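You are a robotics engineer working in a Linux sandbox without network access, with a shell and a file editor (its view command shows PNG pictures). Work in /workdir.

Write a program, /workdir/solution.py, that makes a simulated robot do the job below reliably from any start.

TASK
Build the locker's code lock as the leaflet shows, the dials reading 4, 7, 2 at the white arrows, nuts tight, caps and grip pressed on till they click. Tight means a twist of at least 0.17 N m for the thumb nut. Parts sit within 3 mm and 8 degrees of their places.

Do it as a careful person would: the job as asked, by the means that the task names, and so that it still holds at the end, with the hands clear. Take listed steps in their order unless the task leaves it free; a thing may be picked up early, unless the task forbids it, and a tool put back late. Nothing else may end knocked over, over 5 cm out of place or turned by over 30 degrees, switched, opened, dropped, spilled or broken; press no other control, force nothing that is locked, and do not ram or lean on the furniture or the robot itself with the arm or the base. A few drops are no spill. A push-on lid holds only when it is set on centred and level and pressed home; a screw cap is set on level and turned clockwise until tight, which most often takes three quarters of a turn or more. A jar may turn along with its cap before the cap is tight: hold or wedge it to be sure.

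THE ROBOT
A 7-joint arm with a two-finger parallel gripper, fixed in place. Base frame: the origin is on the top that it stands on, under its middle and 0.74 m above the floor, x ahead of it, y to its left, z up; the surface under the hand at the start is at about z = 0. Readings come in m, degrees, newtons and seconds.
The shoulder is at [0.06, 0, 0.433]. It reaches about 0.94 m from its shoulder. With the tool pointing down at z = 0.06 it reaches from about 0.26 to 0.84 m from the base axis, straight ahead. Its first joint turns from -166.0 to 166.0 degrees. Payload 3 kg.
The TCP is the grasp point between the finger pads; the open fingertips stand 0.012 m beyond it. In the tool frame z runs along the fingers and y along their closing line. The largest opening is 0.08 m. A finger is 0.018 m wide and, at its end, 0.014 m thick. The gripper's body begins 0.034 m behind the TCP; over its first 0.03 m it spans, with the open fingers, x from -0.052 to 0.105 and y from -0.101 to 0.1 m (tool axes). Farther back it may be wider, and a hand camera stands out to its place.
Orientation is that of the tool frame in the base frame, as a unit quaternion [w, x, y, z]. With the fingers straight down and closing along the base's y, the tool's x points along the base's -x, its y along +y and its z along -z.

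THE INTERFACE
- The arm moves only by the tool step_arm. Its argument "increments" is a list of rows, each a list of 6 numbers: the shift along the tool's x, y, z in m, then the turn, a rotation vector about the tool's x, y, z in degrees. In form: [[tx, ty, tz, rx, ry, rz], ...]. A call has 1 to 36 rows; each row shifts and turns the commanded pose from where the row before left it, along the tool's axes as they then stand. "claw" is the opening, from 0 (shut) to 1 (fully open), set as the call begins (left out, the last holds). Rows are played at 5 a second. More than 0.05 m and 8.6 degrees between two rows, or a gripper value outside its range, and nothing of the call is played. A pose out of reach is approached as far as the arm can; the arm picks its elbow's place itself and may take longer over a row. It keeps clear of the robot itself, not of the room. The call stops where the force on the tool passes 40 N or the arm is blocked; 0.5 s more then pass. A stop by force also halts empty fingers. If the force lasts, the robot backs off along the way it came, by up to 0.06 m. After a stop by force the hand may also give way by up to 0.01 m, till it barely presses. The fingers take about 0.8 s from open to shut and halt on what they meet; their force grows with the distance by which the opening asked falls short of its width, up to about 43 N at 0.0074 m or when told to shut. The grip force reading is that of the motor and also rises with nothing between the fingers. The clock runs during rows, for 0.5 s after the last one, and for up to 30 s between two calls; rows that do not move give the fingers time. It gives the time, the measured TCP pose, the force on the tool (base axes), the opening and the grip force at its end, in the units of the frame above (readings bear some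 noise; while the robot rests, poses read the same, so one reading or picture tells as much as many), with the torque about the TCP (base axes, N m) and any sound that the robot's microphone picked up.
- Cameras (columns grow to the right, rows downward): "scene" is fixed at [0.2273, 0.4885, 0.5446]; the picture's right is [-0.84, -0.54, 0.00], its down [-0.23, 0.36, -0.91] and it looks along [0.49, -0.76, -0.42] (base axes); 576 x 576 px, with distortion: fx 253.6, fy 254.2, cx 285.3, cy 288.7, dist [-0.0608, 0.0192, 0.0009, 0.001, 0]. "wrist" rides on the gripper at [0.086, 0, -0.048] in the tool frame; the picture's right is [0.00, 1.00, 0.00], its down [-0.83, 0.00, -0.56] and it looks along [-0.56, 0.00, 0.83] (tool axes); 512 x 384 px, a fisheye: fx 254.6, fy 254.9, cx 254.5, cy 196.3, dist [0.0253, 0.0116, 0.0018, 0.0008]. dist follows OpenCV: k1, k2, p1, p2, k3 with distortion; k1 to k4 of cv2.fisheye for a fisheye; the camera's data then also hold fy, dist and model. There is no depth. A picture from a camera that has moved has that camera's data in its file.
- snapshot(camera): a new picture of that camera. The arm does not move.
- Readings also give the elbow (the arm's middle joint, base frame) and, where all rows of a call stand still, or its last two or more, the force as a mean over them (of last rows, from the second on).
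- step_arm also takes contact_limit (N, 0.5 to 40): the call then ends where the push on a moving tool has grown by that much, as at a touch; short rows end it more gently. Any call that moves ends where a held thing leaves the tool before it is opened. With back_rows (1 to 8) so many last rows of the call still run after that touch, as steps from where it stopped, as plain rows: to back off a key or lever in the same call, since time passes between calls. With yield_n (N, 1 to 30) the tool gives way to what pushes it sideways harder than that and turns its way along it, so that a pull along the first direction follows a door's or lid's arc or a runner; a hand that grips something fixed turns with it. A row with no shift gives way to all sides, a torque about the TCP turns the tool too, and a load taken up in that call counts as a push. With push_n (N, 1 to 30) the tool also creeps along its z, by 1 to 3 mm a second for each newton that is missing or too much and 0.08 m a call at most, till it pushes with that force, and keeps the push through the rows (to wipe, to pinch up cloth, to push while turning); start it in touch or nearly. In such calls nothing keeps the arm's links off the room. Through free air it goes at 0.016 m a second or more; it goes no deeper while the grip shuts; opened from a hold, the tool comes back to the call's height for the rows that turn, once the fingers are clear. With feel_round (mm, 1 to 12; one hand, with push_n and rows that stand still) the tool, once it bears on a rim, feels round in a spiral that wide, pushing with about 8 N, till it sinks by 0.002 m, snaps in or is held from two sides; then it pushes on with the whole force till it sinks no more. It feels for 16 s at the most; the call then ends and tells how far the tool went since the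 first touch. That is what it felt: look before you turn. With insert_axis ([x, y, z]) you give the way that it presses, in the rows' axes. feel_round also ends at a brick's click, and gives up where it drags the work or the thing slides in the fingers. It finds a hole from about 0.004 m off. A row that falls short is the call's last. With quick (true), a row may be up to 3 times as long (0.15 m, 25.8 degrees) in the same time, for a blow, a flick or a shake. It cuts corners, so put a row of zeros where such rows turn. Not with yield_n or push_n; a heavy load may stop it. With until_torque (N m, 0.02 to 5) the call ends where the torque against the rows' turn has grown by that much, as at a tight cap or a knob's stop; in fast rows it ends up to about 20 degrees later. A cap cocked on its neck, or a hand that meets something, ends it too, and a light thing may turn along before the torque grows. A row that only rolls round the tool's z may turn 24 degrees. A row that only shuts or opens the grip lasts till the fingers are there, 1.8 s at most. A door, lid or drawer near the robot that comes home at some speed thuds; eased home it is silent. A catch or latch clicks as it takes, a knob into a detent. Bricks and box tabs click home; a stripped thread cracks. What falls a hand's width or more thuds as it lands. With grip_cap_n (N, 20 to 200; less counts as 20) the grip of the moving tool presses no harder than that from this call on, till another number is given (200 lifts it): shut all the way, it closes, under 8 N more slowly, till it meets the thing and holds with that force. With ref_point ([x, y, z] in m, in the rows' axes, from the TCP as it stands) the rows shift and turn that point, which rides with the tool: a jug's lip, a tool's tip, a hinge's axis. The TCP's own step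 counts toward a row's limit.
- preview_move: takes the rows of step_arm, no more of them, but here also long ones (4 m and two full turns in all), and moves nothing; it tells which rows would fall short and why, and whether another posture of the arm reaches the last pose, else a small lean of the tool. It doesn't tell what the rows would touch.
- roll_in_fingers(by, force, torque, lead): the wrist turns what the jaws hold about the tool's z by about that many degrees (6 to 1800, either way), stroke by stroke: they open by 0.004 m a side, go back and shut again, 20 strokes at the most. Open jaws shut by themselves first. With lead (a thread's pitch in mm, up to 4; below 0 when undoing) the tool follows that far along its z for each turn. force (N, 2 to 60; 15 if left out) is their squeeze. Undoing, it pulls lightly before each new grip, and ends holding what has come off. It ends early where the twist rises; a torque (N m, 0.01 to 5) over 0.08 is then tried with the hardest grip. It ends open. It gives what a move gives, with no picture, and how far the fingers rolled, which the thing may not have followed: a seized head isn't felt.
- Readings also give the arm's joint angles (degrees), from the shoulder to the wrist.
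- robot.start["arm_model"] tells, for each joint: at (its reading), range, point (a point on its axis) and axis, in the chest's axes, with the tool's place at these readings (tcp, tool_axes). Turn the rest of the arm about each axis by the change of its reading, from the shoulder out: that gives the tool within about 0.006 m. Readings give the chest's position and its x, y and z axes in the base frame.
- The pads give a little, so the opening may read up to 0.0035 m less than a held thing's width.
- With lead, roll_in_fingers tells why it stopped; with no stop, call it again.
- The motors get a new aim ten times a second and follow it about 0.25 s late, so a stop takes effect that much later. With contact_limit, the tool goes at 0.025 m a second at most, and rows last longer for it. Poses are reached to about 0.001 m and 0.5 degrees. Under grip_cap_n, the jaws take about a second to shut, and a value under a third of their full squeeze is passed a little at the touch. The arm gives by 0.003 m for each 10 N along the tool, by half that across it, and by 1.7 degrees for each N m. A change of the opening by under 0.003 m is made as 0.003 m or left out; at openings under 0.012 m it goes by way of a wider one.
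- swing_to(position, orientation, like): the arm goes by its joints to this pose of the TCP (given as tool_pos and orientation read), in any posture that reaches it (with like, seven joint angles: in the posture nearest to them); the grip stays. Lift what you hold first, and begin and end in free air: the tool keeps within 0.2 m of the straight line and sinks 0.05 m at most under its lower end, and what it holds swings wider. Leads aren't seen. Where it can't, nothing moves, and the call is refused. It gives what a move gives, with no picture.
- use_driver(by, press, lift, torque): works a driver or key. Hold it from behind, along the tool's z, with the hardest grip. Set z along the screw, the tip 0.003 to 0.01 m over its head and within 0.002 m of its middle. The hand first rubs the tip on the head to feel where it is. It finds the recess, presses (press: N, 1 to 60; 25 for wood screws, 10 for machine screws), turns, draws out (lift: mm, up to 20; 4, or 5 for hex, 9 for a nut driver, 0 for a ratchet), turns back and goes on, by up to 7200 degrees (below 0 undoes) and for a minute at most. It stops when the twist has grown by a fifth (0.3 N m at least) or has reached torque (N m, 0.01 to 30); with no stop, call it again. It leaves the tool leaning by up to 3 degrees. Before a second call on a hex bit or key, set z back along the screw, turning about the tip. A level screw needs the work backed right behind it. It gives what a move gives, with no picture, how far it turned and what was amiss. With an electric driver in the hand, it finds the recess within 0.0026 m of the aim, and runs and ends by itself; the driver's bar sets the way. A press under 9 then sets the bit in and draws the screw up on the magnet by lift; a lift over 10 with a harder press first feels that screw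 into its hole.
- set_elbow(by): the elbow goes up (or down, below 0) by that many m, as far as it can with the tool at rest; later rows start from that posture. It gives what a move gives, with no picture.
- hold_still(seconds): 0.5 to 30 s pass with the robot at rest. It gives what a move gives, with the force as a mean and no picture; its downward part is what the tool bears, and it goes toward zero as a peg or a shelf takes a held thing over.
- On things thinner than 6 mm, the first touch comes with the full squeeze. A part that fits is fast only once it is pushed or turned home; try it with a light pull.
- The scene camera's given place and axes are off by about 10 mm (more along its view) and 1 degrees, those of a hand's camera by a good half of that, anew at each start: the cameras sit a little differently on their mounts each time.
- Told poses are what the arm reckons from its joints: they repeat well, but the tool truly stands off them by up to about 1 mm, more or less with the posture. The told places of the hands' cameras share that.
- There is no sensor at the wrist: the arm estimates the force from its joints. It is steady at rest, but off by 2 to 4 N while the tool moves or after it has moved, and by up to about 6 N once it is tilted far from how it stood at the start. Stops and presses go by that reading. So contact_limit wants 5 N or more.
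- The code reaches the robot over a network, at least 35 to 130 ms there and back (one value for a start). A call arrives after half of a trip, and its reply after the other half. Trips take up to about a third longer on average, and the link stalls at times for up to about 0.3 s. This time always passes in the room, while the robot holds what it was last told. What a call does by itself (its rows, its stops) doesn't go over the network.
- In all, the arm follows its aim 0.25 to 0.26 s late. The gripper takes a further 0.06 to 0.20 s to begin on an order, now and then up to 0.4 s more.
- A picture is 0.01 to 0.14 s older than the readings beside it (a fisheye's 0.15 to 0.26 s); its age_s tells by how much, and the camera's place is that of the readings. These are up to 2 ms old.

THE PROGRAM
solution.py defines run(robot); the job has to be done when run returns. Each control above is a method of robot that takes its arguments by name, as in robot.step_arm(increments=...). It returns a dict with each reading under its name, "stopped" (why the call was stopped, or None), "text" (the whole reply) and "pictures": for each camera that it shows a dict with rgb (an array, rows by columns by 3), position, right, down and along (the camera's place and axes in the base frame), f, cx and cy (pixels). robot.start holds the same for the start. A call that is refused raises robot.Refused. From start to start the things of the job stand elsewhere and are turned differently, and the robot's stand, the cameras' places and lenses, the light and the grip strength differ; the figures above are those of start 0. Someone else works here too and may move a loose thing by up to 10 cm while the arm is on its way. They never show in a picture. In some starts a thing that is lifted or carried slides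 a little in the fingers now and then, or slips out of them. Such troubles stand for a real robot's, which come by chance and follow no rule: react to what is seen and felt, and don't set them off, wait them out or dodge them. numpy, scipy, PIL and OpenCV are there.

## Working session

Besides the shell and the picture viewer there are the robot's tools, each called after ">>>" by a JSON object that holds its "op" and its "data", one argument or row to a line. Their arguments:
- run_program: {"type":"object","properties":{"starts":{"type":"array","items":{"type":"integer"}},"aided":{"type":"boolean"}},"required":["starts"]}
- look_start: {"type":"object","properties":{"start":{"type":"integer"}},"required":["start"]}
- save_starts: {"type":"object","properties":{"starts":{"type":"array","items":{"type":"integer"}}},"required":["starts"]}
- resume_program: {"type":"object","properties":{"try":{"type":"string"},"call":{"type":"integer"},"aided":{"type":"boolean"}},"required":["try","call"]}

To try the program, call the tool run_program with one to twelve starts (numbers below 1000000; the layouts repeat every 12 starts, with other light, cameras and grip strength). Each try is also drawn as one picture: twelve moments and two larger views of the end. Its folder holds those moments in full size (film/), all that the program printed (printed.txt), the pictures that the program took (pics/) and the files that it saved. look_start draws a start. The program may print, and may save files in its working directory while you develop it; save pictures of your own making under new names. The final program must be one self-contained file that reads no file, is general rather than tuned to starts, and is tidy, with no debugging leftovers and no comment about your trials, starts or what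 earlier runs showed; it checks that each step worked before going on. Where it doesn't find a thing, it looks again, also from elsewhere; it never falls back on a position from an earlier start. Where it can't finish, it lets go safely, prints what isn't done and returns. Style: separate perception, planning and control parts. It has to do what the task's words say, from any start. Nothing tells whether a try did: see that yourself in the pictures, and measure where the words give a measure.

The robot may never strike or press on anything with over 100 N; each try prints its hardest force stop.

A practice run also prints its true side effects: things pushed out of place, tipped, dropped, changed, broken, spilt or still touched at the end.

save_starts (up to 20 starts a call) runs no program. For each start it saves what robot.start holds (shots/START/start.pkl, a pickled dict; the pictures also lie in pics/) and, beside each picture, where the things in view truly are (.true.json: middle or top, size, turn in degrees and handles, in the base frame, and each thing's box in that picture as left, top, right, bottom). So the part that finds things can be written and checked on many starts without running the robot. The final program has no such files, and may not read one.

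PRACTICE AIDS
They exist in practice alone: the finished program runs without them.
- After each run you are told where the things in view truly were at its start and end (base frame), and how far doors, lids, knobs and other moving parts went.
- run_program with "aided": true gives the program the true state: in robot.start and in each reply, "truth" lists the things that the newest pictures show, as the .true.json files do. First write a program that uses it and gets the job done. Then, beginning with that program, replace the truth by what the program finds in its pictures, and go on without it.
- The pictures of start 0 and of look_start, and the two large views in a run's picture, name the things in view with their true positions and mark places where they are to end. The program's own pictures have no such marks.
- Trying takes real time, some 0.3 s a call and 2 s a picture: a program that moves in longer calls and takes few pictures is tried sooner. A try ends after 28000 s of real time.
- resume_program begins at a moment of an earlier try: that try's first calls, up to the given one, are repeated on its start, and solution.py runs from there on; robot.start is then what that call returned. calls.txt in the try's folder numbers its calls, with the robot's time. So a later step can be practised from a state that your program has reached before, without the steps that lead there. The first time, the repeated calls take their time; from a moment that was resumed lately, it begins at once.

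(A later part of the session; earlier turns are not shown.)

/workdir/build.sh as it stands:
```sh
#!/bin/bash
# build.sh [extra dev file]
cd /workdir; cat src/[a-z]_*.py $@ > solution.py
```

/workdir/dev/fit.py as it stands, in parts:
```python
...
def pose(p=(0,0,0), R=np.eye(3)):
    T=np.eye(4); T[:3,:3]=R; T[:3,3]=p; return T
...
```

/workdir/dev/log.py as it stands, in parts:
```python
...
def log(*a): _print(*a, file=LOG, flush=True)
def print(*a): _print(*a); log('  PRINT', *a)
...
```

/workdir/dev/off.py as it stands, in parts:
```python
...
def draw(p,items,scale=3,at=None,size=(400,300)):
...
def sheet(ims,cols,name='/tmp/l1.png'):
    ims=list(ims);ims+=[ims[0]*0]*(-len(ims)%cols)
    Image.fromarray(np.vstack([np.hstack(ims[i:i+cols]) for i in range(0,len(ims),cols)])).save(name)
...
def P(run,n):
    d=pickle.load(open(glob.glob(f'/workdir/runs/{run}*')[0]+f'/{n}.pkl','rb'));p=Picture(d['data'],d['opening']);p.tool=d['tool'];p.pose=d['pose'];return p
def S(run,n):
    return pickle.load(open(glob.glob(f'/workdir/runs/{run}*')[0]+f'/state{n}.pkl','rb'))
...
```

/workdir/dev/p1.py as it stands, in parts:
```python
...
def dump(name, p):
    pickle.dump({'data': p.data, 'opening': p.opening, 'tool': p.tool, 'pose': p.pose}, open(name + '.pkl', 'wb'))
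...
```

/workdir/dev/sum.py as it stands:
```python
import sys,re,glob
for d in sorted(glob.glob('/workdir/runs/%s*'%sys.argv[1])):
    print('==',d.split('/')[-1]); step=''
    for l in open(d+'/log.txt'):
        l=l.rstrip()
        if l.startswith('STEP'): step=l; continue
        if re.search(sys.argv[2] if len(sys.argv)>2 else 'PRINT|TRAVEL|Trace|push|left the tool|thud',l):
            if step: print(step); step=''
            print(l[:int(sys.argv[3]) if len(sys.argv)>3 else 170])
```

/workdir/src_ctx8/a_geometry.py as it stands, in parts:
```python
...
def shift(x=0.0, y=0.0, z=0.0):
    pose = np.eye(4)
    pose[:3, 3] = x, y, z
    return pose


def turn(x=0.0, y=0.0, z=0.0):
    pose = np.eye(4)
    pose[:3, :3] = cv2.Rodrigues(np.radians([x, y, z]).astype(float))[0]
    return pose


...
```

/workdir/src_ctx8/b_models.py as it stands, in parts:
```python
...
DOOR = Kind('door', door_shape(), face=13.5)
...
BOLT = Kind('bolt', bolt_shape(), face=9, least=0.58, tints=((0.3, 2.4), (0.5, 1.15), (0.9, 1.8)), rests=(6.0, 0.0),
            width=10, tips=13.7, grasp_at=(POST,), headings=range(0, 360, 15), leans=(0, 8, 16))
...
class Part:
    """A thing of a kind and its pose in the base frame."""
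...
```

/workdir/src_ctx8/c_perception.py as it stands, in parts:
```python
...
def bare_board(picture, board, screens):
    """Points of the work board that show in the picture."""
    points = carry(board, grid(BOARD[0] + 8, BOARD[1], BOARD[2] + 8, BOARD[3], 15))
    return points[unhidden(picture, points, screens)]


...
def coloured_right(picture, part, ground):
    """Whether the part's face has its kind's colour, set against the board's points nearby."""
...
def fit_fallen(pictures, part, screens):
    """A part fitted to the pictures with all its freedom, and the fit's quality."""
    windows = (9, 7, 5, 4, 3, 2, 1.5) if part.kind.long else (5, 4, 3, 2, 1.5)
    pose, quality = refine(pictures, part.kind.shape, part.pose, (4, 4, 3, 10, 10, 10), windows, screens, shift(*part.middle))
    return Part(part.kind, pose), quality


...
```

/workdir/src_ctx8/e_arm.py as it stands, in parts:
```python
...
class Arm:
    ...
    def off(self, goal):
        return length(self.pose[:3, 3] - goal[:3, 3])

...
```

>>> {"op": "run_program", "data": {
  "starts": [100,101,102,103,104,105,106,107,108,109]
}}

```text
start 100: the program ran to its end; ended at 1699 s after 764 calls; force stops 2, the hardest at 40 N; side effects: none; picture: runs/034_start100/film.png
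truly, at the start (base frame, m): small locker door middle [0.273, 0.442, 0.042], turned -91.0 degrees; lock bolt middle [0.398, 0.755, 0.035], turned -91.0 degrees; lock cover middle [0.423, 0.179, 0.024], turned -91.0 degrees; notched wheel middle [0.236, 0.632, 0.029], turned -41.0 degrees; number dial middle [0.33, 0.251, 0.018], turned -71.0 degrees; notched wheel middle [0.306, 0.631, 0.029], turned -126.0 degrees; number dial middle [0.329, 0.181, 0.018], turned -171.0 degrees; notched wheel middle [0.376, 0.63, 0.029], turned 9.0 degrees; number dial middle [0.328, 0.111, 0.018], turned 39.0 degrees; dial cap middle [0.255, 0.252, 0.019], turned -91.0 degrees; dial cap middle [0.255, 0.192, 0.019], turned -91.0 degrees; dial cap middle [0.254, 0.132, 0.019], turned -91.0 degrees; thumb nut middle [0.317, 0.711, 0.019], turned -91.0 degrees; thumb nut middle [0.318, 0.776, 0.019], turned -91.0 degrees; bolt grip middle [0.247, 0.712, 0.021], turned -91.0 degrees; code lock leaflet middle [0.59, 0.45, 0.133], turned -90.0 degrees
truly, at the end (base frame, m): small locker door middle [0.274, 0.442, 0.042], turned -91.0 degrees; lock bolt middle [0.238, 0.443, 0.046], turned -91.0 degrees; lock cover middle [0.266, 0.443, 0.046], turned -91.0 degrees; number dial middle [0.277, 0.493, 0.056], turned 125.0 degrees; number dial middle [0.276, 0.443, 0.056], turned 17.0 degrees; number dial middle [0.274, 0.392, 0.056], turned -162.0 degrees; dial cap middle [0.276, 0.492, 0.069], turned -61.0 degrees; dial cap middle [0.276, 0.442, 0.069], turned 158.0 degrees; dial cap middle [0.275, 0.392, 0.069], turned -31.0 degrees; thumb nut middle [0.268, 0.538, 0.062], turned -134.0 degrees; thumb nut middle [0.266, 0.346, 0.062], turned 76.0 degrees; bolt grip middle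 [0.247, 0.418, 0.061], turned -42.0 degrees; cream work board middle [0.303, 0.441, 0.01], turned -91.0 degrees; code lock leaflet middle [0.59, 0.45, 0.133], turned -90.0 degrees
the right wheel: dropped on purpose
a wheel has fallen and is taken up again
the cover: dropped on purpose
a cover has fallen and is taken up again
the right nut: the thumb nut does not stand where it was seen
the right nut: the thumb nut does not stand where it was seen
the right nut: dropped on purpose
a thumb nut has fallen and is taken up again
the right nut: the thumb nut does not stand where it was seen
the left dial: dropped on purpose
a dial has fallen and is taken up again
the middle cap: dropped on purpose
a cap has fallen and is taken up again
the middle cap: the fingers met something beside the cap
a cap has fallen and is taken up again
a cap has fallen and is taken up again
the middle cap: the cap does not stand where it was seen
the grip: dropped on purpose
a grip has fallen and is taken up again
the grip: the grip does not stand where it was seen
The lock is built.

start 101: the program ran to its end; ended at 1350 s after 372 calls; force stops 0; side effects: none; picture: runs/034_start101/film.png
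truly, at the start (base frame, m): small locker door middle [0.273, 0.451, 0.042], turned -90.0 degrees; lock bolt middle [0.395, 0.766, 0.035], turned -90.0 degrees; lock cover middle [0.427, 0.191, 0.024], turned -90.0 degrees; notched wheel middle [0.234, 0.641, 0.029], turned -40.0 degrees; number dial middle [0.333, 0.261, 0.018], turned -70.0 degrees; notched wheel middle [0.304, 0.641, 0.029], turned -125.0 degrees; number dial middle [0.333, 0.191, 0.018], turned -170.0 degrees; notched wheel middle [0.373, 0.641, 0.029], turned 10.0 degrees; number dial middle [0.333, 0.121, 0.018], turned 40.0 degrees; dial cap middle [0.258, 0.261, 0.019], turned -90.0 degrees; dial cap middle [0.258, 0.201, 0.019], turned -90.0 degrees; dial cap middle [0.258, 0.141, 0.019], turned -90.0 degrees; thumb nut middle [0.314, 0.721, 0.019], turned -90.0 degrees; thumb nut middle [0.314, 0.786, 0.019], turned -90.0 degrees; bolt grip middle [0.244, 0.721, 0.021], turned -90.0 degrees; cream work board middle [0.303, 0.451, 0.01], turned -90.0 degrees
truly, at the end (base frame, m): small locker door middle [0.273, 0.451, 0.042], turned -90.0 degrees; lock bolt middle [0.314, 0.551, 0.052], turned -105.0 degrees; lock cover middle [0.427, 0.191, 0.024], turned -90.0 degrees; notched wheel middle [0.234, 0.641, 0.029], turned -40.0 degrees; number dial middle [0.333, 0.261, 0.018], turned -70.0 degrees; notched wheel middle [0.304, 0.641, 0.029], turned -125.0 degrees; number dial middle [0.333, 0.191, 0.018], turned -170.0 degrees; notched wheel middle [0.373, 0.641, 0.029], turned 10.0 degrees; number dial middle [0.333, 0.121, 0.018], turned 40.0 degrees; dial cap middle [0.258, 0.261, 0.019], turned -90.0 degrees; dial cap middle [0.258, 0.201, 0.019], turned -90.0 degrees;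 dial cap middle [0.258, 0.141, 0.019], turned -90.0 degrees; thumb nut middle [0.314, 0.721, 0.019], turned -90.0 degrees; thumb nut middle [0.314, 0.786, 0.019], turned -90.0 degrees; bolt grip middle [0.244, 0.721, 0.021], turned -90.0 degrees; code lock leaflet middle [0.595, 0.384, 0.133], turned -90.0 degrees
the bolt: dropped on purpose
the bolt: no bolt was found
the bolt: no bolt was found
Not done: the bolt, the left wheel, the middle wheel, the right wheel, the cover, the left nut, the right nut, the left dial, the middle dial, the right dial, the left cap, the middle cap, the right cap, the grip

start 102: the program ran to its end; ended at 1408 s after 399 calls; force stops 0; side effects: none; picture: runs/034_start102/film.png
truly, at the start (base frame, m): small locker door middle [0.373, -0.269, 0.042], turned -178.0 degrees; lock bolt middle [0.692, -0.378, 0.035], turned -178.0 degrees; lock cover middle [0.119, -0.433, 0.024], turned -178.0 degrees; notched wheel middle [0.561, -0.222, 0.029], turned -128.0 degrees; number dial middle [0.185, -0.336, 0.018], turned -158.0 degrees; notched wheel middle [0.564, -0.292, 0.029], turned 147.0 degrees; number dial middle [0.115, -0.339, 0.018], turned 102.0 degrees; notched wheel middle [0.567, -0.362, 0.029], turned -78.0 degrees; number dial middle [0.045, -0.342, 0.018], turned -48.0 degrees; dial cap middle [0.182, -0.261, 0.019], turned -178.0 degrees; dial cap middle [0.122, -0.264, 0.019], turned -178.0 degrees; dial cap middle [0.062, -0.266, 0.019], turned -178.0 degrees; thumb nut middle [0.644, -0.299, 0.019], turned -178.0 degrees; thumb nut middle [0.709, -0.296, 0.019], turned -178.0 degrees; bolt grip middle [0.641, -0.229, 0.021], turned -178.0 degrees; cream work board middle [0.374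, -0.299, 0.01], turned -178.0 degrees
truly, at the end (base frame, m): small locker door middle [0.373, -0.269, 0.042], turned -178.0 degrees; lock bolt middle [0.389, -0.249, 0.054], turned 173.0 degrees; lock cover middle [0.119, -0.433, 0.024], turned -178.0 degrees; notched wheel middle [0.561, -0.222, 0.029], turned -128.0 degrees; number dial middle [0.185, -0.336, 0.018], turned -158.0 degrees; notched wheel middle [0.564, -0.292, 0.029], turned 147.0 degrees; number dial middle [0.115, -0.339, 0.018], turned 102.0 degrees; notched wheel middle [0.567, -0.362, 0.029], turned -78.0 degrees; number dial middle [0.045, -0.342, 0.018], turned -48.0 degrees; dial cap middle [0.182, -0.261, 0.019], turned -178.0 degrees; dial cap middle [0.122, -0.264, 0.019], turned -178.0 degrees; dial cap middle [0.062, -0.266, 0.019], turned -178.0 degrees; thumb nut middle [0.644, -0.299, 0.019], turned -178.0 degrees; thumb nut middle [0.709, -0.296, 0.019], turned -178.0 degrees; bolt grip middle [0.641, -0.229, 0.021], turned -178.0 degrees; cream work board middle [0.374, -0.299, 0.01], turned -178.0 degrees
the bolt: dropped on purpose
the bolt: no bolt was found
the bolt: no bolt was found
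Not done: the bolt, the left wheel, the middle wheel, the right wheel, the cover, the left nut, the right nut, the left dial, the middle dial, the right dial, the left cap, the middle cap, the right cap, the grip

start 103: the program ran to its end; ended at 1338 s after 394 calls; force stops 0; side effects: none; picture: runs/034_start103/film.png
truly, at the start (base frame, m): small locker door middle [0.552, 0.143, 0.042], turned -3.0 degrees; lock bolt middle [0.243, 0.279, 0.035], turned -3.0 degrees; lock cover middle [0.819, 0.284, 0.024], turned -3.0 degrees; notched wheel middle [0.36, 0.112, 0.029], turned 47.0 degrees; number dial middle [0.745, 0.194, 0.018], turned 17.0 degrees; notched wheel middle [0.364, 0.182, 0.029], turned -38.0 degrees; number dial middle [0.815, 0.191, 0.018], turned -83.0 degrees; notched wheel middle [0.367, 0.252, 0.029], turned 97.0 degrees; number dial middle [0.885, 0.187, 0.018], turned 127.0 degrees; dial cap middle [0.741, 0.119, 0.019], turned -3.0 degrees; dial cap middle [0.801, 0.116, 0.019], turned -3.0 degrees; dial cap middle [0.861, 0.113, 0.019], turned -3.0 degrees; thumb nut middle [0.284, 0.196, 0.019], turned -3.0 degrees; thumb nut middle [0.22, 0.199, 0.019], turned -3.0 degrees; bolt grip middle [0.281, 0.126, 0.021], turned -3.0 degrees; cream work board middle [0.554, 0.173, 0.01], turned -3.0 degrees
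truly, at the end (base frame, m): small locker door middle [0.552, 0.143, 0.042], turned -3.0 degrees; lock bolt middle [0.495, 0.204, 0.044], turned -6.0 degrees; lock cover middle [0.819, 0.284, 0.024], turned -3.0 degrees; notched wheel middle [0.36, 0.112, 0.029], turned 47.0 degrees; number dial middle [0.745, 0.194, 0.018], turned 17.0 degrees; notched wheel middle [0.364, 0.182, 0.029], turned -38.0 degrees; number dial middle [0.815, 0.191, 0.018], turned -83.0 degrees; notched wheel middle [0.367, 0.252, 0.029], turned 97.0 degrees; number dial middle [0.885, 0.187, 0.018], turned 127.0 degrees; dial cap middle [0.741, 0.119, 0.019], turned -3.0 degrees; dial cap middle [0.801, 0.116, 0.019], turned -3.0 degrees; thumb nut middle [0.284, 0.196, 0.019], turned -3.0 degrees; thumb nut middle [0.22, 0.199, 0.019], turned -3.0 degrees; bolt grip middle [0.281, 0.126, 0.021], turned -3.0 degrees; cream work board middle [0.554, 0.173, 0.01], turned -3.0 degrees; code lock leaflet middle [0.732, 0.512, 0.133], turned 3.0 degrees
the bolt: dropped on purpose
the bolt: no bolt was found
the bolt: the bolt does not stand where it was seen
the bolt: the bolt does not stand where it was seen
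Not done: the bolt, the left wheel, the middle wheel, the right wheel, the cover, the left nut, the right nut, the left dial, the middle dial, the right dial, the left cap, the middle cap, the right cap, the grip

start 104: the program ran to its end; ended at 1341 s after 363 calls; force stops 0; side effects: none; picture: runs/034_start104/film.png
truly, at the start (base frame, m): small locker door middle [0.559, 0.154, 0.042], turned -177.0 degrees; lock bolt middle [0.88, 0.051, 0.035], turned -177.0 degrees; lock cover middle [0.308, -0.016, 0.024], turned -177.0 degrees; notched wheel middle [0.746, 0.204, 0.029], turned -127.0 degrees; number dial middle [0.372, 0.082, 0.018], turned -157.0 degrees; notched wheel middle [0.75, 0.134, 0.029], turned 148.0 degrees; number dial middle [0.303, 0.078, 0.018], turned 103.0 degrees; notched wheel middle [0.754, 0.065, 0.029], turned -77.0 degrees; number dial middle [0.233, 0.074, 0.018], turned -47.0 degrees; dial cap middle [0.368, 0.157, 0.019], turned -177.0 degrees; dial cap middle [0.308, 0.154, 0.019], turned -177.0 degrees; dial cap middle [0.248, 0.15, 0.019], turned -177.0 degrees; thumb nut middle [0.83, 0.129, 0.019], turned -177.0 degrees; thumb nut middle [0.895, 0.133, 0.019], turned -177.0 degrees; bolt grip middle [0.826, 0.199, 0.021], turned -177.0 degrees
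truly, at the end (base frame, m): small locker door middle [0.559, 0.153, 0.042], turned -177.0 degrees; lock bolt middle [0.587, 0.176, 0.057], turned -170.0 degrees; lock cover middle [0.308, -0.016, 0.024], turned -177.0 degrees; notched wheel middle [0.746, 0.204, 0.029], turned -127.0 degrees; number dial middle [0.372, 0.082, 0.018], turned -157.0 degrees; notched wheel middle [0.75, 0.134, 0.029], turned 148.0 degrees; number dial middle [0.303, 0.078, 0.018], turned 103.0 degrees; notched wheel middle [0.754, 0.065, 0.029], turned -77.0 degrees; number dial middle [0.233, 0.074, 0.018], turned -47.0 degrees; dial cap middle [0.368, 0.157, 0.019], turned -177.0 degrees; dial cap middle [0.308, 0.154, 0.019], turned -177.0 degrees; dial cap middle [0.248, 0.15, 0.019], turned -177.0 degrees; thumb nut middle [0.83, 0.129, 0.019], turned -177.0 degrees; thumb nut middle [0.895, 0.133, 0.019], turned -177.0 degrees; bolt grip middle [0.826, 0.199, 0.021], turned -177.0 degrees; cream work board middle [0.56, 0.124, 0.01], turned -177.0 degrees
the bolt: dropped on purpose
the bolt: no bolt was found
the bolt: no bolt was found
Not done: the bolt, the left wheel, the middle wheel, the right wheel, the cover, the left nut, the right nut, the left dial, the middle dial, the right dial, the left cap, the middle cap, the right cap, the grip

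start 105: the program ran to its end; ended at 1077 s after 334 calls; force stops 0; side effects: none; picture: runs/034_start105/film.png
truly, at the start (base frame, m): small locker door middle [0.271, 0.411, 0.042], turned -90.0 degrees; lock bolt middle [0.393, 0.725, 0.035], turned -90.0 degrees; lock cover middle [0.424, 0.15, 0.024], turned -90.0 degrees; notched wheel middle [0.232, 0.601, 0.029], turned -40.0 degrees; number dial middle [0.331, 0.22, 0.018], turned -70.0 degrees; notched wheel middle [0.302, 0.6, 0.029], turned -125.0 degrees; number dial middle [0.33, 0.15, 0.018], turned -170.0 degrees; notched wheel middle [0.372, 0.601, 0.029], turned 10.0 degrees; number dial middle [0.33, 0.08, 0.018], turned 40.0 degrees; dial cap middle [0.256, 0.221, 0.019], turned -90.0 degrees; dial cap middle [0.255, 0.161, 0.019], turned -90.0 degrees; dial cap middle [0.255, 0.101, 0.019], turned -90.0 degrees; thumb nut middle [0.312, 0.681, 0.019], turned -90.0 degrees; thumb nut middle [0.312, 0.746, 0.019], turned -90.0 degrees; bolt grip middle [0.242, 0.681, 0.021], turned -90.0 degrees; cream work board middle [0.301, 0.411, 0.01], turned -90.0 degrees
truly, at the end (base frame, m): small locker door middle [0.271, 0.411, 0.042], turned -90.0 degrees; lock bolt middle [0.236, 0.411, 0.046], turned -91.0 degrees; lock cover middle [0.382, 0.273, 0.021], turned -91.0 degrees; notched wheel middle [0.274, 0.411, 0.046], turned -92.0 degrees; number dial middle [0.316, 0.221, 0.018], turned -67.0 degrees; notched wheel middle [0.274, 0.461, 0.046], turned -90.0 degrees; number dial middle [0.33, 0.151, 0.018], turned -170.0 degrees; notched wheel middle [0.274, 0.361, 0.046], turned -90.0 degrees; number dial middle [0.33, 0.081, 0.018], turned 40.0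 degrees; dial cap middle [0.256, 0.221, 0.019], turned -90.0 degrees; dial cap middle [0.255, 0.161, 0.019], turned -90.0 degrees; dial cap middle [0.255, 0.101, 0.019], turned -90.0 degrees; thumb nut middle [0.312, 0.681, 0.019], turned -90.0 degrees; thumb nut middle [0.312, 0.746, 0.019], turned -90.0 degrees; bolt grip middle [0.242, 0.681, 0.021], turned -90.0 degrees; cream work board middle [0.301, 0.411, 0.01], turned -90.0 degrees
the left wheel: the robot refused a move: row 1 steps farther than a row can; nothing moved
the cover: dropped on purpose
a cover has fallen and is taken up again
the cover: the cover lies where it cannot be taken
a cover has fallen and is taken up again
the cover: the cover lies where it cannot be taken
a cover has fallen and is taken up again
the cover: the cover lies where it cannot be taken
a cover has fallen and is taken up again
the cover: the cover lies where it cannot be taken
a cover has fallen and is taken up again
the cover: the cover lies where it cannot be taken
a cover has fallen and is taken up again
the cover: the cover lies where it cannot be taken
a cover has fallen and is taken up again
the cover: the cover lies where it cannot be taken
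a cover has fallen and is taken up again
the cover: the cover lies where it cannot be taken
a cover has fallen and is taken up again
the cover: the cover lies where it cannot be taken
a cover has fallen and is taken up again
the cover: the cover lies where it cannot be taken
a cover has fallen and is taken up again
the cover: the cover lies where it cannot be taken
Not done: the cover, the left nut, the right nut, the left dial, the middle dial, the right dial, the left cap, the middle cap, the right cap, the grip

start 106: the program ran to its end; ended at 1886 s after 817 calls; force stops 0; side effects: none; picture: runs/034_start106/film.png
truly, at the start (base frame, m): small locker door middle [0.459, 0.072, 0.042], turned -134.0 degrees; lock bolt middle [0.765, 0.213, 0.035], turned -134.0 degrees; lock cover middle [0.387, -0.221, 0.024], turned -134.0 degrees; notched wheel middle [0.563, 0.236, 0.029], turned -84.0 degrees; number dial middle [0.369, -0.106, 0.018], turned -114.0 degrees; notched wheel middle [0.613, 0.187, 0.029], turned -169.0 degrees; number dial middle [0.32, -0.156, 0.018], turned 146.0 degrees; notched wheel middle [0.663, 0.139, 0.029], turned -34.0 degrees; number dial middle [0.271, -0.206, 0.018], turned -4.0 degrees; dial cap middle [0.315, -0.053, 0.019], turned -134.0 degrees; dial cap middle [0.273, -0.096, 0.019], turned -134.0 degrees; dial cap middle [0.231, -0.139, 0.019], turned -134.0 degrees; thumb nut middle [0.676, 0.238, 0.019], turned -134.0 degrees; thumb nut middle [0.721, 0.284, 0.019], turned -134.0 degrees; bolt grip middle [0.626, 0.286, 0.021], turned -134.0 degrees
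truly, at the end (base frame, m): small locker door middle [0.46, 0.073, 0.042], turned -134.0 degrees; lock bolt middle [0.434, 0.097, 0.046], turned -135.0 degrees; lock cover middle [0.454, 0.079, 0.046], turned -135.0 degrees; number dial middle [0.496, 0.106, 0.056], turned 82.0 degrees; number dial middle [0.461, 0.072, 0.056], turned -26.0 degrees; number dial middle [0.426, 0.035, 0.056], turned 153.0 degrees; dial cap middle [0.496, 0.107, 0.069], turned -101.0 degrees; dial cap middle [0.461, 0.071, 0.069], turned -89.0 degrees; dial cap middle [0.426, 0.036, 0.069], turned -44.0 degrees; thumb nut middle [0.522, 0.146, 0.062], turned -135.0 degrees; thumb nut middle [0.387, 0.009, 0.062], turned 165.0 degrees; bolt grip middle [0.462, 0.108, 0.058], turned -170.0 degrees; cream work board middle [0.48, 0.051, 0.01], turned -134.0 degrees; code lock leaflet middle [0.753, -0.081, 0.133], turned -135.0 degrees
the bolt: the bolt does not stand where it was seen
the bolt: dropped on purpose
a bolt has fallen and is taken up again
the right wheel: dropped on purpose
a wheel has fallen and is taken up again
the left nut: dropped on purpose
the right dial: dropped on purpose
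a dial has fallen and is taken up again
the left cap: dropped on purpose
a cap has fallen and is taken up again
the grip: dropped on purpose
a grip has fallen and is taken up again
the grip: the grip lies where it cannot be taken
a grip has fallen and is taken up again
the grip: the grip lies where it cannot be taken
a grip has fallen and is taken up again
the grip: the grip lies where it cannot be taken
a grip has fallen and is taken up again
the grip: the grip lies where it cannot be taken
a grip has fallen and is taken up again
the grip: the grip lies where it cannot be taken
a grip has fallen and is taken up again
the grip: the grip lies where it cannot be taken
a grip has fallen and is taken up again
the grip: the grip lies where it cannot be taken
a grip has fallen and is taken up again
the grip: the grip lies where it cannot be taken
a grip has fallen and is taken up again
the grip: the grip lies where it cannot be taken
a grip has fallen and is taken up again
the grip: the grip lies where it cannot be taken
a grip has fallen and is taken up again
the grip: the grip lies where it cannot be taken
Not done: the grip

start 107: the program ran to its end; ended at 1012 s after 456 calls; force stops 0; side effects: none; picture: runs/034_start107/film.png
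truly, at the start (base frame, m): small locker door middle [0.26, 0.42, 0.042], turned -90.0 degrees; lock bolt middle [0.381, 0.735, 0.035], turned -90.0 degrees; lock cover middle [0.414, 0.16, 0.024], turned -90.0 degrees; notched wheel middle [0.22, 0.61, 0.029], turned -40.0 degrees; number dial middle [0.32, 0.23, 0.018], turned -70.0 degrees; notched wheel middle [0.29, 0.609, 0.029], turned -125.0 degrees; number dial middle [0.32, 0.16, 0.018], turned -170.0 degrees; notched wheel middle [0.36, 0.61, 0.029], turned 10.0 degrees; number dial middle [0.32, 0.09, 0.018], turned 40.0 degrees; dial cap middle [0.245, 0.23, 0.019], turned -90.0 degrees; dial cap middle [0.245, 0.17, 0.019], turned -90.0 degrees; dial cap middle [0.245, 0.11, 0.019], turned -90.0 degrees; thumb nut middle [0.3, 0.69, 0.019], turned -90.0 degrees; thumb nut middle [0.3, 0.755, 0.019], turned -90.0 degrees; bolt grip middle [0.23, 0.69, 0.021], turned -90.0 degrees; cream work board middle [0.29, 0.42, 0.01], turned -90.0 degrees
truly, at the end (base frame, m): small locker door middle [0.26, 0.42, 0.042], turned -90.0 degrees; lock bolt middle [0.225, 0.42, 0.046], turned -90.0 degrees; lock cover middle [0.251, 0.419, 0.046], turned -90.0 degrees; notched wheel middle [0.262, 0.42, 0.046], turned -91.0 degrees; number dial middle [0.32, 0.23, 0.018], turned -70.0 degrees; notched wheel middle [0.262, 0.47, 0.046], turned -90.0 degrees; number dial middle [0.32, 0.16, 0.018], turned -170.0 degrees; notched wheel middle [0.262, 0.369, 0.046], turned -88.0 degrees; number dial middle [0.32, 0.09, 0.018], turned 40.0 degrees; dial cap middle [0.245, 0.23, 0.019], turned -90.0 degrees; dial cap middle [0.245, 0.17, 0.019], turned -90.0 degrees; dial cap middle [0.245, 0.11, 0.019], turned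 -90.0 degrees; thumb nut middle [0.254, 0.516, 0.057], turned 154.0 degrees; thumb nut middle [0.3, 0.755, 0.019], turned -90.0 degrees; bolt grip middle [0.23, 0.69, 0.021], turned -90.0 degrees; cream work board middle [0.29, 0.42, 0.01], turned -90.0 degrees
the left wheel: dropped on purpose
a wheel has fallen and is taken up again
the cover: dropped on purpose
a cover has fallen and is taken up again
the left nut: dropped on purpose
a thumb nut has fallen and is taken up again
the left nut: the thumb nut lies where it cannot be taken
a thumb nut has fallen and is taken up again
the left nut: the fingers met something beside the thumb nut
a thumb nut has fallen and is taken up again
the left nut: the thumb nut lies where it cannot be taken
a thumb nut has fallen and is taken up again
the left nut: the fingers met something beside the thumb nut
a thumb nut has fallen and is taken up again
a thumb nut has fallen and is taken up again
the left nut: the thumb nut does not stand where it was seen
the left nut: the left nut is not seen in its place
the left nut: the left nut is not seen in its place
the left nut: the left nut is not seen in its place
the left nut: the left nut is not seen in its place
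the left nut: the left nut is not seen in its place
the left nut: the left nut is not seen in its place
Not done: the left nut, the right nut, the left dial, the middle dial, the right dial, the left cap, the middle cap, the right cap, the grip

start 108: the program ran to its end; ended at 1237 s after 422 calls; force stops 0; side effects: none; picture: runs/034_start108/film.png
truly, at the start (base frame, m): small locker door middle [0.529, 0.149, 0.042], turned -136.0 degrees; lock bolt middle [0.839, 0.282, 0.035], turned -136.0 degrees; lock cover middle [0.45, -0.143, 0.024], turned -136.0 degrees; notched wheel middle [0.637, 0.31, 0.029], turned -86.0 degrees; number dial middle [0.435, -0.027, 0.018], turned -116.0 degrees; notched wheel middle [0.686, 0.26, 0.029], turned -171.0 degrees; number dial middle [0.385, -0.075, 0.018], turned 144.0 degrees; notched wheel middle [0.735, 0.21, 0.029], turned -36.0 degrees; number dial middle [0.334, -0.124, 0.018], turned -6.0 degrees; dial cap middle [0.382, 0.027, 0.019], turned -136.0 degrees; dial cap middle [0.339, -0.015, 0.019], turned -136.0 degrees; dial cap middle [0.296, -0.057, 0.019], turned -136.0 degrees; thumb nut middle [0.75, 0.309, 0.019], turned -136.0 degrees; thumb nut middle [0.797, 0.354, 0.019], turned -136.0 degrees; bolt grip middle [0.701, 0.359, 0.021], turned -136.0 degrees; cream work board middle [0.55, 0.128, 0.01], turned -136.0 degrees
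truly, at the end (base frame, m): small locker door middle [0.529, 0.149, 0.042], turned -136.0 degrees; lock bolt middle [0.505, 0.175, 0.046], turned -134.0 degrees; lock cover middle [0.517, 0.008, 0.025], turned -136.0 degrees; notched wheel middle [0.531, 0.148, 0.046], turned -135.0 degrees; number dial middle [0.435, -0.026, 0.018], turned -116.0 degrees; notched wheel middle [0.567, 0.182, 0.046], turned -136.0 degrees; number dial middle [0.385, -0.075, 0.018], turned 144.0 degrees; notched wheel middle [0.495, 0.113, 0.046], turned -135.0 degrees; number dial middle [0.334, -0.124, 0.018], turned -6.0 degrees; dial cap middle [0.382, 0.027, 0.019], turned -136.0 degrees; dial cap middle [0.339, -0.015, 0.019], turned -136.0 degrees; dial cap middle [0.296, -0.057, 0.019], turned -136.0 degrees; thumb nut middle [0.75, 0.309, 0.019], turned -136.0 degrees; thumb nut middle [0.797, 0.354, 0.019], turned -136.0 degrees; bolt grip middle [0.702, 0.359, 0.021], turned -136.0 degrees; cream work board middle [0.55, 0.128, 0.01], turned -136.0 degrees
the bolt: the bolt has shifted in the fingers
the right wheel: dropped on purpose
a wheel has fallen and is taken up again
the cover: dropped on purpose
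a cover has fallen and is taken up again
the cover: the cover lies where it cannot be taken
a cover has fallen and is taken up again
the cover: the cover lies where it cannot be taken
a cover has fallen and is taken up again
the cover: the cover lies where it cannot be taken
a cover has fallen and is taken up again
the cover: the cover lies where it cannot be taken
a cover has fallen and is taken up again
the cover: the cover lies where it cannot be taken
a cover has fallen and is taken up again
the cover: the cover lies where it cannot be taken
a cover has fallen and is taken up again
the cover: the cover lies where it cannot be taken
a cover has fallen and is taken up again
the cover: the cover lies where it cannot be taken
a cover has fallen and is taken up again
the cover: the cover lies where it cannot be taken
a cover has fallen and is taken up again
the cover: the cover lies where it cannot be taken
a cover has fallen and is taken up again
the cover: the cover lies where it cannot be taken
Not done: the cover, the left nut, the right nut, the left dial, the middle dial, the right dial, the left cap, the middle cap, the right cap, the grip

start 109: the program ran to its end; ended at 1793 s after 700 calls; force stops 0; side effects: none; picture: runs/034_start109/film.png
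truly, at the start (base frame, m): small locker door middle [0.553, 0.183, 0.042], turned 176.0 degrees; lock bolt middle [0.859, 0.041, 0.035], turned 176.0 degrees; lock cover middle [0.284, 0.047, 0.024], turned 176.0 degrees; notched wheel middle [0.746, 0.21, 0.029], turned -134.0 degrees; number dial middle [0.36, 0.136, 0.018], turned -164.0 degrees; notched wheel middle [0.741, 0.14, 0.029], turned 141.0 degrees; number dial middle [0.29, 0.141, 0.018], turned 96.0 degrees; notched wheel middle [0.736, 0.071, 0.029], turned -84.0 degrees; number dial middle [0.22, 0.146, 0.018], turned -54.0 degrees; dial cap middle [0.365, 0.211, 0.019], turned 176.0 degrees; dial cap middle [0.305, 0.215, 0.019], turned 176.0 degrees; dial cap middle [0.245, 0.219, 0.019], turned 176.0 degrees; thumb nut middle [0.82, 0.125, 0.019], turned 176.0 degrees; thumb nut middle [0.885, 0.121, 0.019], turned 176.0 degrees; bolt grip middle [0.825, 0.195, 0.021], turned 176.0 degrees; cream work board middle [0.551, 0.153, 0.01], turned 176.0 degrees
truly, at the end (base frame, m): small locker door middle [0.554, 0.183, 0.042], turned 176.0 degrees; lock bolt middle [0.556, 0.218, 0.046], turned 176.0 degrees; lock cover middle [0.554, 0.191, 0.046], turned 176.0 degrees; notched wheel middle [0.554, 0.181, 0.046], turned 176.0 degrees; number dial middle [0.604, 0.177, 0.056], turned 32.0 degrees; notched wheel middle [0.603, 0.177, 0.046], turned 176.0 degrees; number dial middle [0.554, 0.181, 0.056], turned -76.0 degrees; notched wheel middle [0.504, 0.184, 0.046], turned 176.0 degrees; number dial middle [0.504, 0.185, 0.056], turned 104.0 degrees; dial cap middle [0.527, 0.235, 0.033], turned 116.0 degrees; dial cap middle [0.305, 0.215, 0.019], turned 176.0 degrees; dial cap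 middle [0.245, 0.219, 0.019], turned 176.0 degrees; thumb nut middle [0.65, 0.183, 0.062], turned 116.0 degrees; thumb nut middle [0.458, 0.197, 0.062], turned 57.0 degrees; bolt grip middle [0.825, 0.195, 0.021], turned 176.0 degrees; cream work board middle [0.551, 0.153, 0.01], turned 176.0 degrees
the bolt: dropped on purpose
a bolt has fallen and is taken up again
the bolt: stopped in row 4: the held thing left the tool; the commanded pose is now the measured one
the middle wheel: dropped on purpose
a wheel has fallen and is taken up again
a wheel has fallen and is taken up again
the middle wheel: the wheel does not stand where it was seen
the left nut: dropped on purpose
the right dial: dropped on purpose
the left cap: dropped on purpose
a cap has fallen and is taken up again
the left cap: the cap lies where it cannot be taken
a cap has fallen and is taken up again
the left cap: the fingers missed the cap
a cap has fallen and is taken up again
the left cap: the cap lies where it cannot be taken
a cap has fallen and is taken up again
the left cap: the cap lies where it cannot be taken
a cap has fallen and is taken up again
the left cap: the cap lies where it cannot be taken
a cap has fallen and is taken up again
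the left cap: the fingers missed the cap
a cap has fallen and is taken up again
the left cap: the cap lies where it cannot be taken
a cap has fallen and is taken up again
the left cap: the cap lies where it cannot be taken
a cap has fallen and is taken up again
the left cap: the fingers missed the cap
a cap has fallen and is taken up again
the left cap: the cap lies where it cannot be taken
a cap has fallen and is taken up again
the left cap: the cap lies where it cannot be taken
Not done: the left cap, the middle cap, the right cap, the grip
```

```bash
cd /workdir && ./build.sh
python3 dev/sum.py '034_start10[1-4]' 'DROP|FALLEN|new \[.bolt|gone \[.bolt' 150 | awk '/^==/{n=0} n++<7'
```

```text
== 034_start101
    gone [] new ['bolt(-315 121 6)', 'wheel(-190 101 -0)', 'grip(-270 -30 -0)', 'thumb nut(-335 40 -0)', 'thumb nut(-270 40 0)']
STEP 0 the bolt call~41 t 79.1
  DROP the bolt -93.1 8.7 76.7
STEP 0 the bolt call~56 t 116.7
    FALLEN bolt 2 None
    FALLEN bolt 2 None
== 034_start102
    gone [] new ['bolt(-315 121 6)', 'wheel(-190 100 -0)', 'thumb nut(-335 40 0)']
STEP 0 the bolt call~38 t 78.3
  DROP the bolt -22.7 -19.6 76.6
STEP 0 the bolt call~55 t 121.2
    FALLEN bolt 2 None
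    FALLEN bolt 2 None
== 034_start103
STEP 0 the bolt call~35 t 66.7
  DROP the bolt -70.6 33.2 76.2
STEP 0 the bolt call~52 t 106.0
    FALLEN bolt 2 None
    FALLEN bolt 2 None
    FALLEN bolt 2 None
== 034_start104
STEP 0 the bolt call~35 t 68.0
  DROP the bolt -38.6 -27.6 77.0
STEP 0 the bolt call~49 t 105.2
    FALLEN bolt 2 None
    FALLEN bolt 2 None
    FALLEN bolt 2 None
```

```bash
cd /workdir && cat > /tmp/v.py <<'E'
exec(open('/workdir/dev/off.py').read())
import re
ims=[]
for s,tr in ((101,(314,551,52)),(102,(389,-249,54)),(103,(495,204,44)),(104,(587,176,57))):
    run='034_start%d'%s
    t=open('runs/%s/log.txt'%run).read().split('DROP')[1]
    ns=re.findall(r'pic (\d+) search',t)[:2]; print(s,ns)
    for n in ns:
        p=P(run,'p'+n); ims.append(draw(p,[],1.7,tr,(400,280)))
sheet(ims,4)
E
python3 /tmp/v.py
```

```text
101 ['14', '15']
102 ['14', '15']
103 ['13', '14']
104 ['13', '14']
```

View /tmp/l1.png

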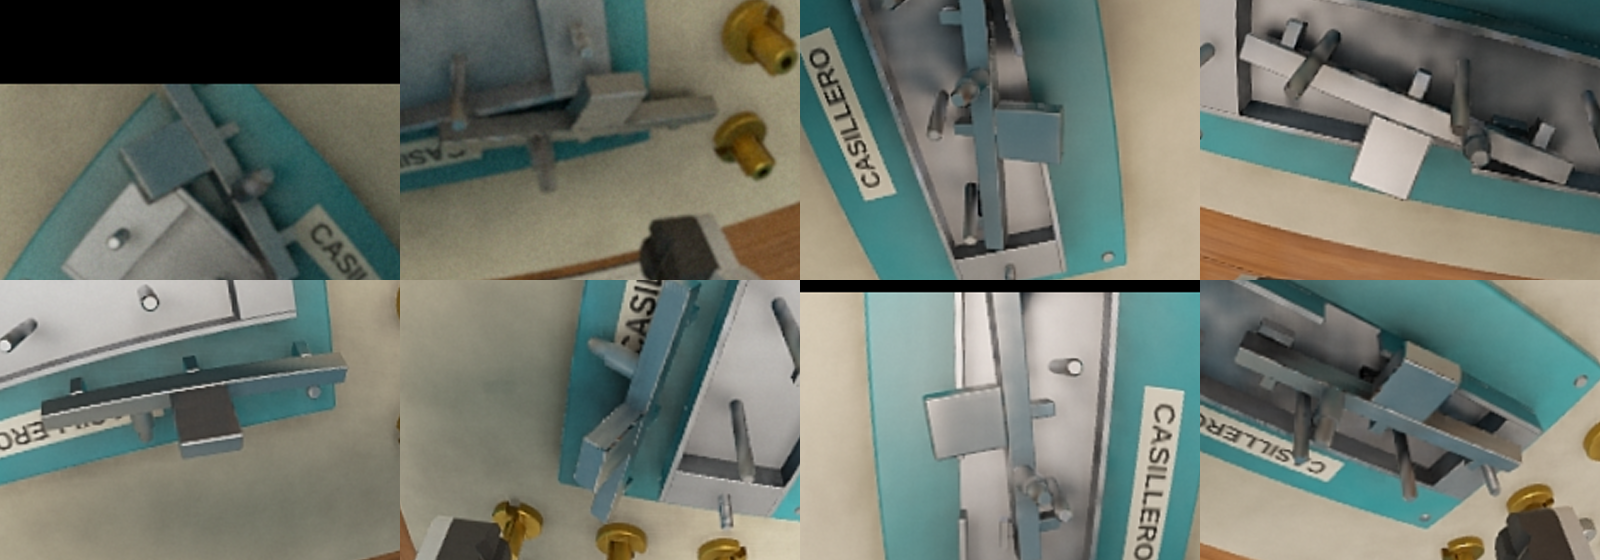

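```bash
cd /workdir && cat > dev/bolttrue.py <<'E'
exec(open('/workdir/dev/off.py').read())
import re
out={}; ims=[]
for s,tr,yaw in ((101,(314,551,52),-105),(102,(389,-249,54),173),(103,(495,204,44),-6),(104,(587,176,57),-170)):
    run='034_start%d'%s; st=S(run,0)
    t=open('runs/%s/log.txt'%run).read().split('DROP')[1]
    ps=[P(run,'p'+n) for n in re.findall(r'pic (\d+) search',t)[:2]]
    fits=[fit_fallen(ps,Part(BOLT,shift(*tr)@turn(z=yaw)@turn(y=pi)@turn(x=ro)@shift(z=-16.5)),[(DOOR.shape,st[3])]) for ro in range(-180,180,20) for pi in (-12,0,12)]
    fits.sort(key=lambda f:-f[1]); part,q=fits[0]; out[s]=part.pose
    print(s,[round(f[1],2) for f in fits[:8]],(part.middle-tr).round(1),Rotation.from_matrix(part.pose[:3,:3]).as_euler('ZYX',degrees=True).round(0),[round(fit_fallen([p],part,[(DOOR.shape,st[3])])[1],2) for p in ps],[coloured_right(p,part,bare_board(p,st[2],[(DOOR.shape,st[3])])) for p in ps])
    ims+=[draw(p,[(BOLT.shape,part.pose)],1.7,tr,(400,280)) for p in ps]
pickle.dump(out,open('dev/bolttrue.pkl','wb')); sheet(ims,4)
E
python3 dev/bolttrue.py; python3 dev/sum.py '034_start10[5-9]' 'DROP|FALLEN.* 3 |WAYUP' 165 | grep -v "^STEP" | uniq | awk '/^==/{print;next} /DROP/{n=0} n++<5' | grep -A5 -E "==|DROP the (cover|grip|left cap|left nut)" | head -70
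```

```text
101 [np.float64(0.7), np.float64(0.69), np.float64(0.69), np.float64(0.69), np.float64(0.44), np.float64(0.43), np.float64(0.41), np.float64(0.41)] [-1.4  1.6  0.7] [-105.   -7.  -25.] [np.float64(0.72), np.float64(0.67)] [True, True]
102 [np.float64(0.77), np.float64(0.77), np.float64(0.77), np.float64(0.77), np.float64(0.77), np.float64(0.57), np.float64(0.57), np.float64(0.55)] [ 0.4 -0.7  0.7] [173.  -1. -19.] [np.float64(0.86), np.float64(0.62)] [True, True]
103 [np.float64(0.81), np.float64(0.81), np.float64(0.62), np.float64(0.62), np.float64(0.57), np.float64(0.54), np.float64(0.54), np.float64(0.54)] [-0.4  0.5 -1.5] [  -6.    0. -117.] [np.float64(0.86), np.float64(0.67)] [True, True]
104 [np.float64(0.81), np.float64(0.81), np.float64(0.8), np.float64(0.8), np.float64(0.52), np.float64(0.52), np.float64(0.51), np.float64(0.49)] [-0.7 -0.3  0.8] [-170.    7.  -13.] [np.float64(0.85), np.float64(0.82)] [True, True]
== 034_start105
  DROP the left wheel -149.4 23.1 33.9
  DROP the cover 137.4 111.2 77.1
    FALLEN cover 3 137.6 111.6 8.8 tilt 9 q 0.88
    WAYUP cover 137.6 111.6 8.8 tilt 9 None
    FALLEN cover 3 137.7 111.6 8.5 tilt 9 q 0.89
    WAYUP cover 137.7 111.6 8.5 tilt 9 None
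== 034_start106
  DROP the bolt -77.1 6.5 77.2
    FALLEN bolt 3 -66.2 0.2 42.4 tilt 23 q 0.79
    WAYUP bolt -66.2 0.2 42.4 tilt 23 o24 489.7 99.3 66.4 h43(rel 30) lean 23 -> 537.4 -26.2 39.1 h16(rel 19) lean 8 tilt 0
  DROP the right wheel -59.4 51.3 52.1
    FALLEN wheel 3 -52.2 49.4 30.3 tilt 1 q 0.72
--
  DROP the left nut -215.1 28.3 18.3
  DROP the right dial 51.1 2.0 77.0
    FALLEN dial 3 51.9 2.2 52.8 tilt 28 q 0.85
    WAYUP dial 51.9 2.2 52.8 tilt 28 o56 423.4 33.5 65.2 h32(rel 27) lean 0 -> 500.8 -97.5 25.4 h-2(rel 11) lean 8 tilt 20
  DROP the left cap 77.7 14.4 76.3
    FALLEN cap 3 123.5 65.3 24.1 tilt 88 q 0.90
    WAYUP cap 123.5 65.3 24.1 tilt 88 o34 418.1 -61.3 38.4 h-28(rel -19) lean 8 -> 524.9 298.8 26.8 h31(rel -2) lean 52 tilt 28
  DROP the grip -26.3 -15.3 80.0
    FALLEN grip 3 -27.2 -21.6 45.9 tilt 94 q 0.78
    WAYUP grip -27.2 -21.6 45.9 tilt 94 None
    FALLEN grip 3 -27.2 -21.6 46.0 tilt 95 q 0.78
    WAYUP grip -27.2 -21.6 46.0 tilt 95 None
== 034_start107
  DROP the left wheel -139.2 20.9 48.8
    FALLEN wheel 3 -166.2 19.5 11.8 tilt 113 q 0.65
    WAYUP wheel -166.2 19.5 11.8 tilt 113 o28 279.9 593.2 30.8 h89(rel 19) lean 40 -> 405.5 423.8 44.8 h231(rel 180) lean 28 tilt 45
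  DROP the cover -0.4 -6.8 67.0
    FALLEN cover 3 0.1 -8.0 33.9 tilt 0 q 0.87
    WAYUP cover 0.1 -8.0 33.9 tilt 0 o72 252.2 399.6 54.8 h90(rel 25) lean 0 -> 390.3 529.7 24.9 h90(rel 32) lean 0 tilt 0
  DROP the left nut -122.7 0.3 66.3
    FALLEN thumb nut 3 -120.1 0.9 25.4 tilt 92 q 0.78
    WAYUP thumb nut -119.6 1.0 25.4 tilt 88 None
    FALLEN thumb nut 3 -120.1 0.9 25.6 tilt 91 q 0.79
    WAYUP thumb nut -119.6 1.0 25.6 tilt 89 o31 261.3 539.6 39.7 h95(rel 26) lean 24 -> 229.6 607.1 26.7 h255(rel 181) lean 24 tilt 41
== 034_start108
  DROP the right wheel -35.8 35.4 67.1
    FALLEN wheel 3 -29.8 62.3 26.6 tilt 108 q 0.70
    WAYUP wheel -29.8 62.3 26.6 tilt 108 o28 599.3 120.6 40.8 h131(rel 118) lean 24 -> 608.2 76.2 41.8 h22(rel 14) lean 60 tilt 24
  DROP the cover 113.0 96.6 77.1
    FALLEN cover 3 107.0 92.7 12.4 tilt 17 q 0.87
    WAYUP cover 107.0 92.7 12.4 tilt 17 None
    FALLEN cover 3 106.9 92.7 12.4 tilt 17 q 0.88
    WAYUP cover 106.9 92.7 12.4 tilt 17 None
== 034_start109
  DROP the bolt -0.2 -34.3 76.7
    FALLEN bolt 3 0.1 -34.5 33.8 tilt 0 q 0.75
    WAYUP bolt 0.1 -34.5 33.8 tilt 0 o24 530.2 210.3 55.7 h176(rel 152) lean 0 -> 469.2 49.5 37.9 h176(rel 169) lean 0 tilt 0
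  DROP the middle wheel -98.8 -6.2 66.3
    FALLEN wheel 3 -147.2 2.6 12.5 tilt 111 q 0.75
--
  DROP the left nut -229.9 49.6 18.6
  DROP the right dial 199.6 -76.8 20.3
  DROP the left cap 2.6 -10.4 77.2
    FALLEN cap 3 29.6 -49.6 19.5 tilt 2 q 0.89
    WAYUP cap 29.6 -49.6 19.5 tilt 2 None
    FALLEN cap 3 50.3 6.8 53.9 tilt 96 q 0.61
    WAYUP cap 51.4 7.6 53.8 tilt 84 o34 502.3 179.0 76.0 h33(rel 11) lean 56 -> 627.2 12.0 26.1 h-49(rel -51) lean 8 tilt 20
```

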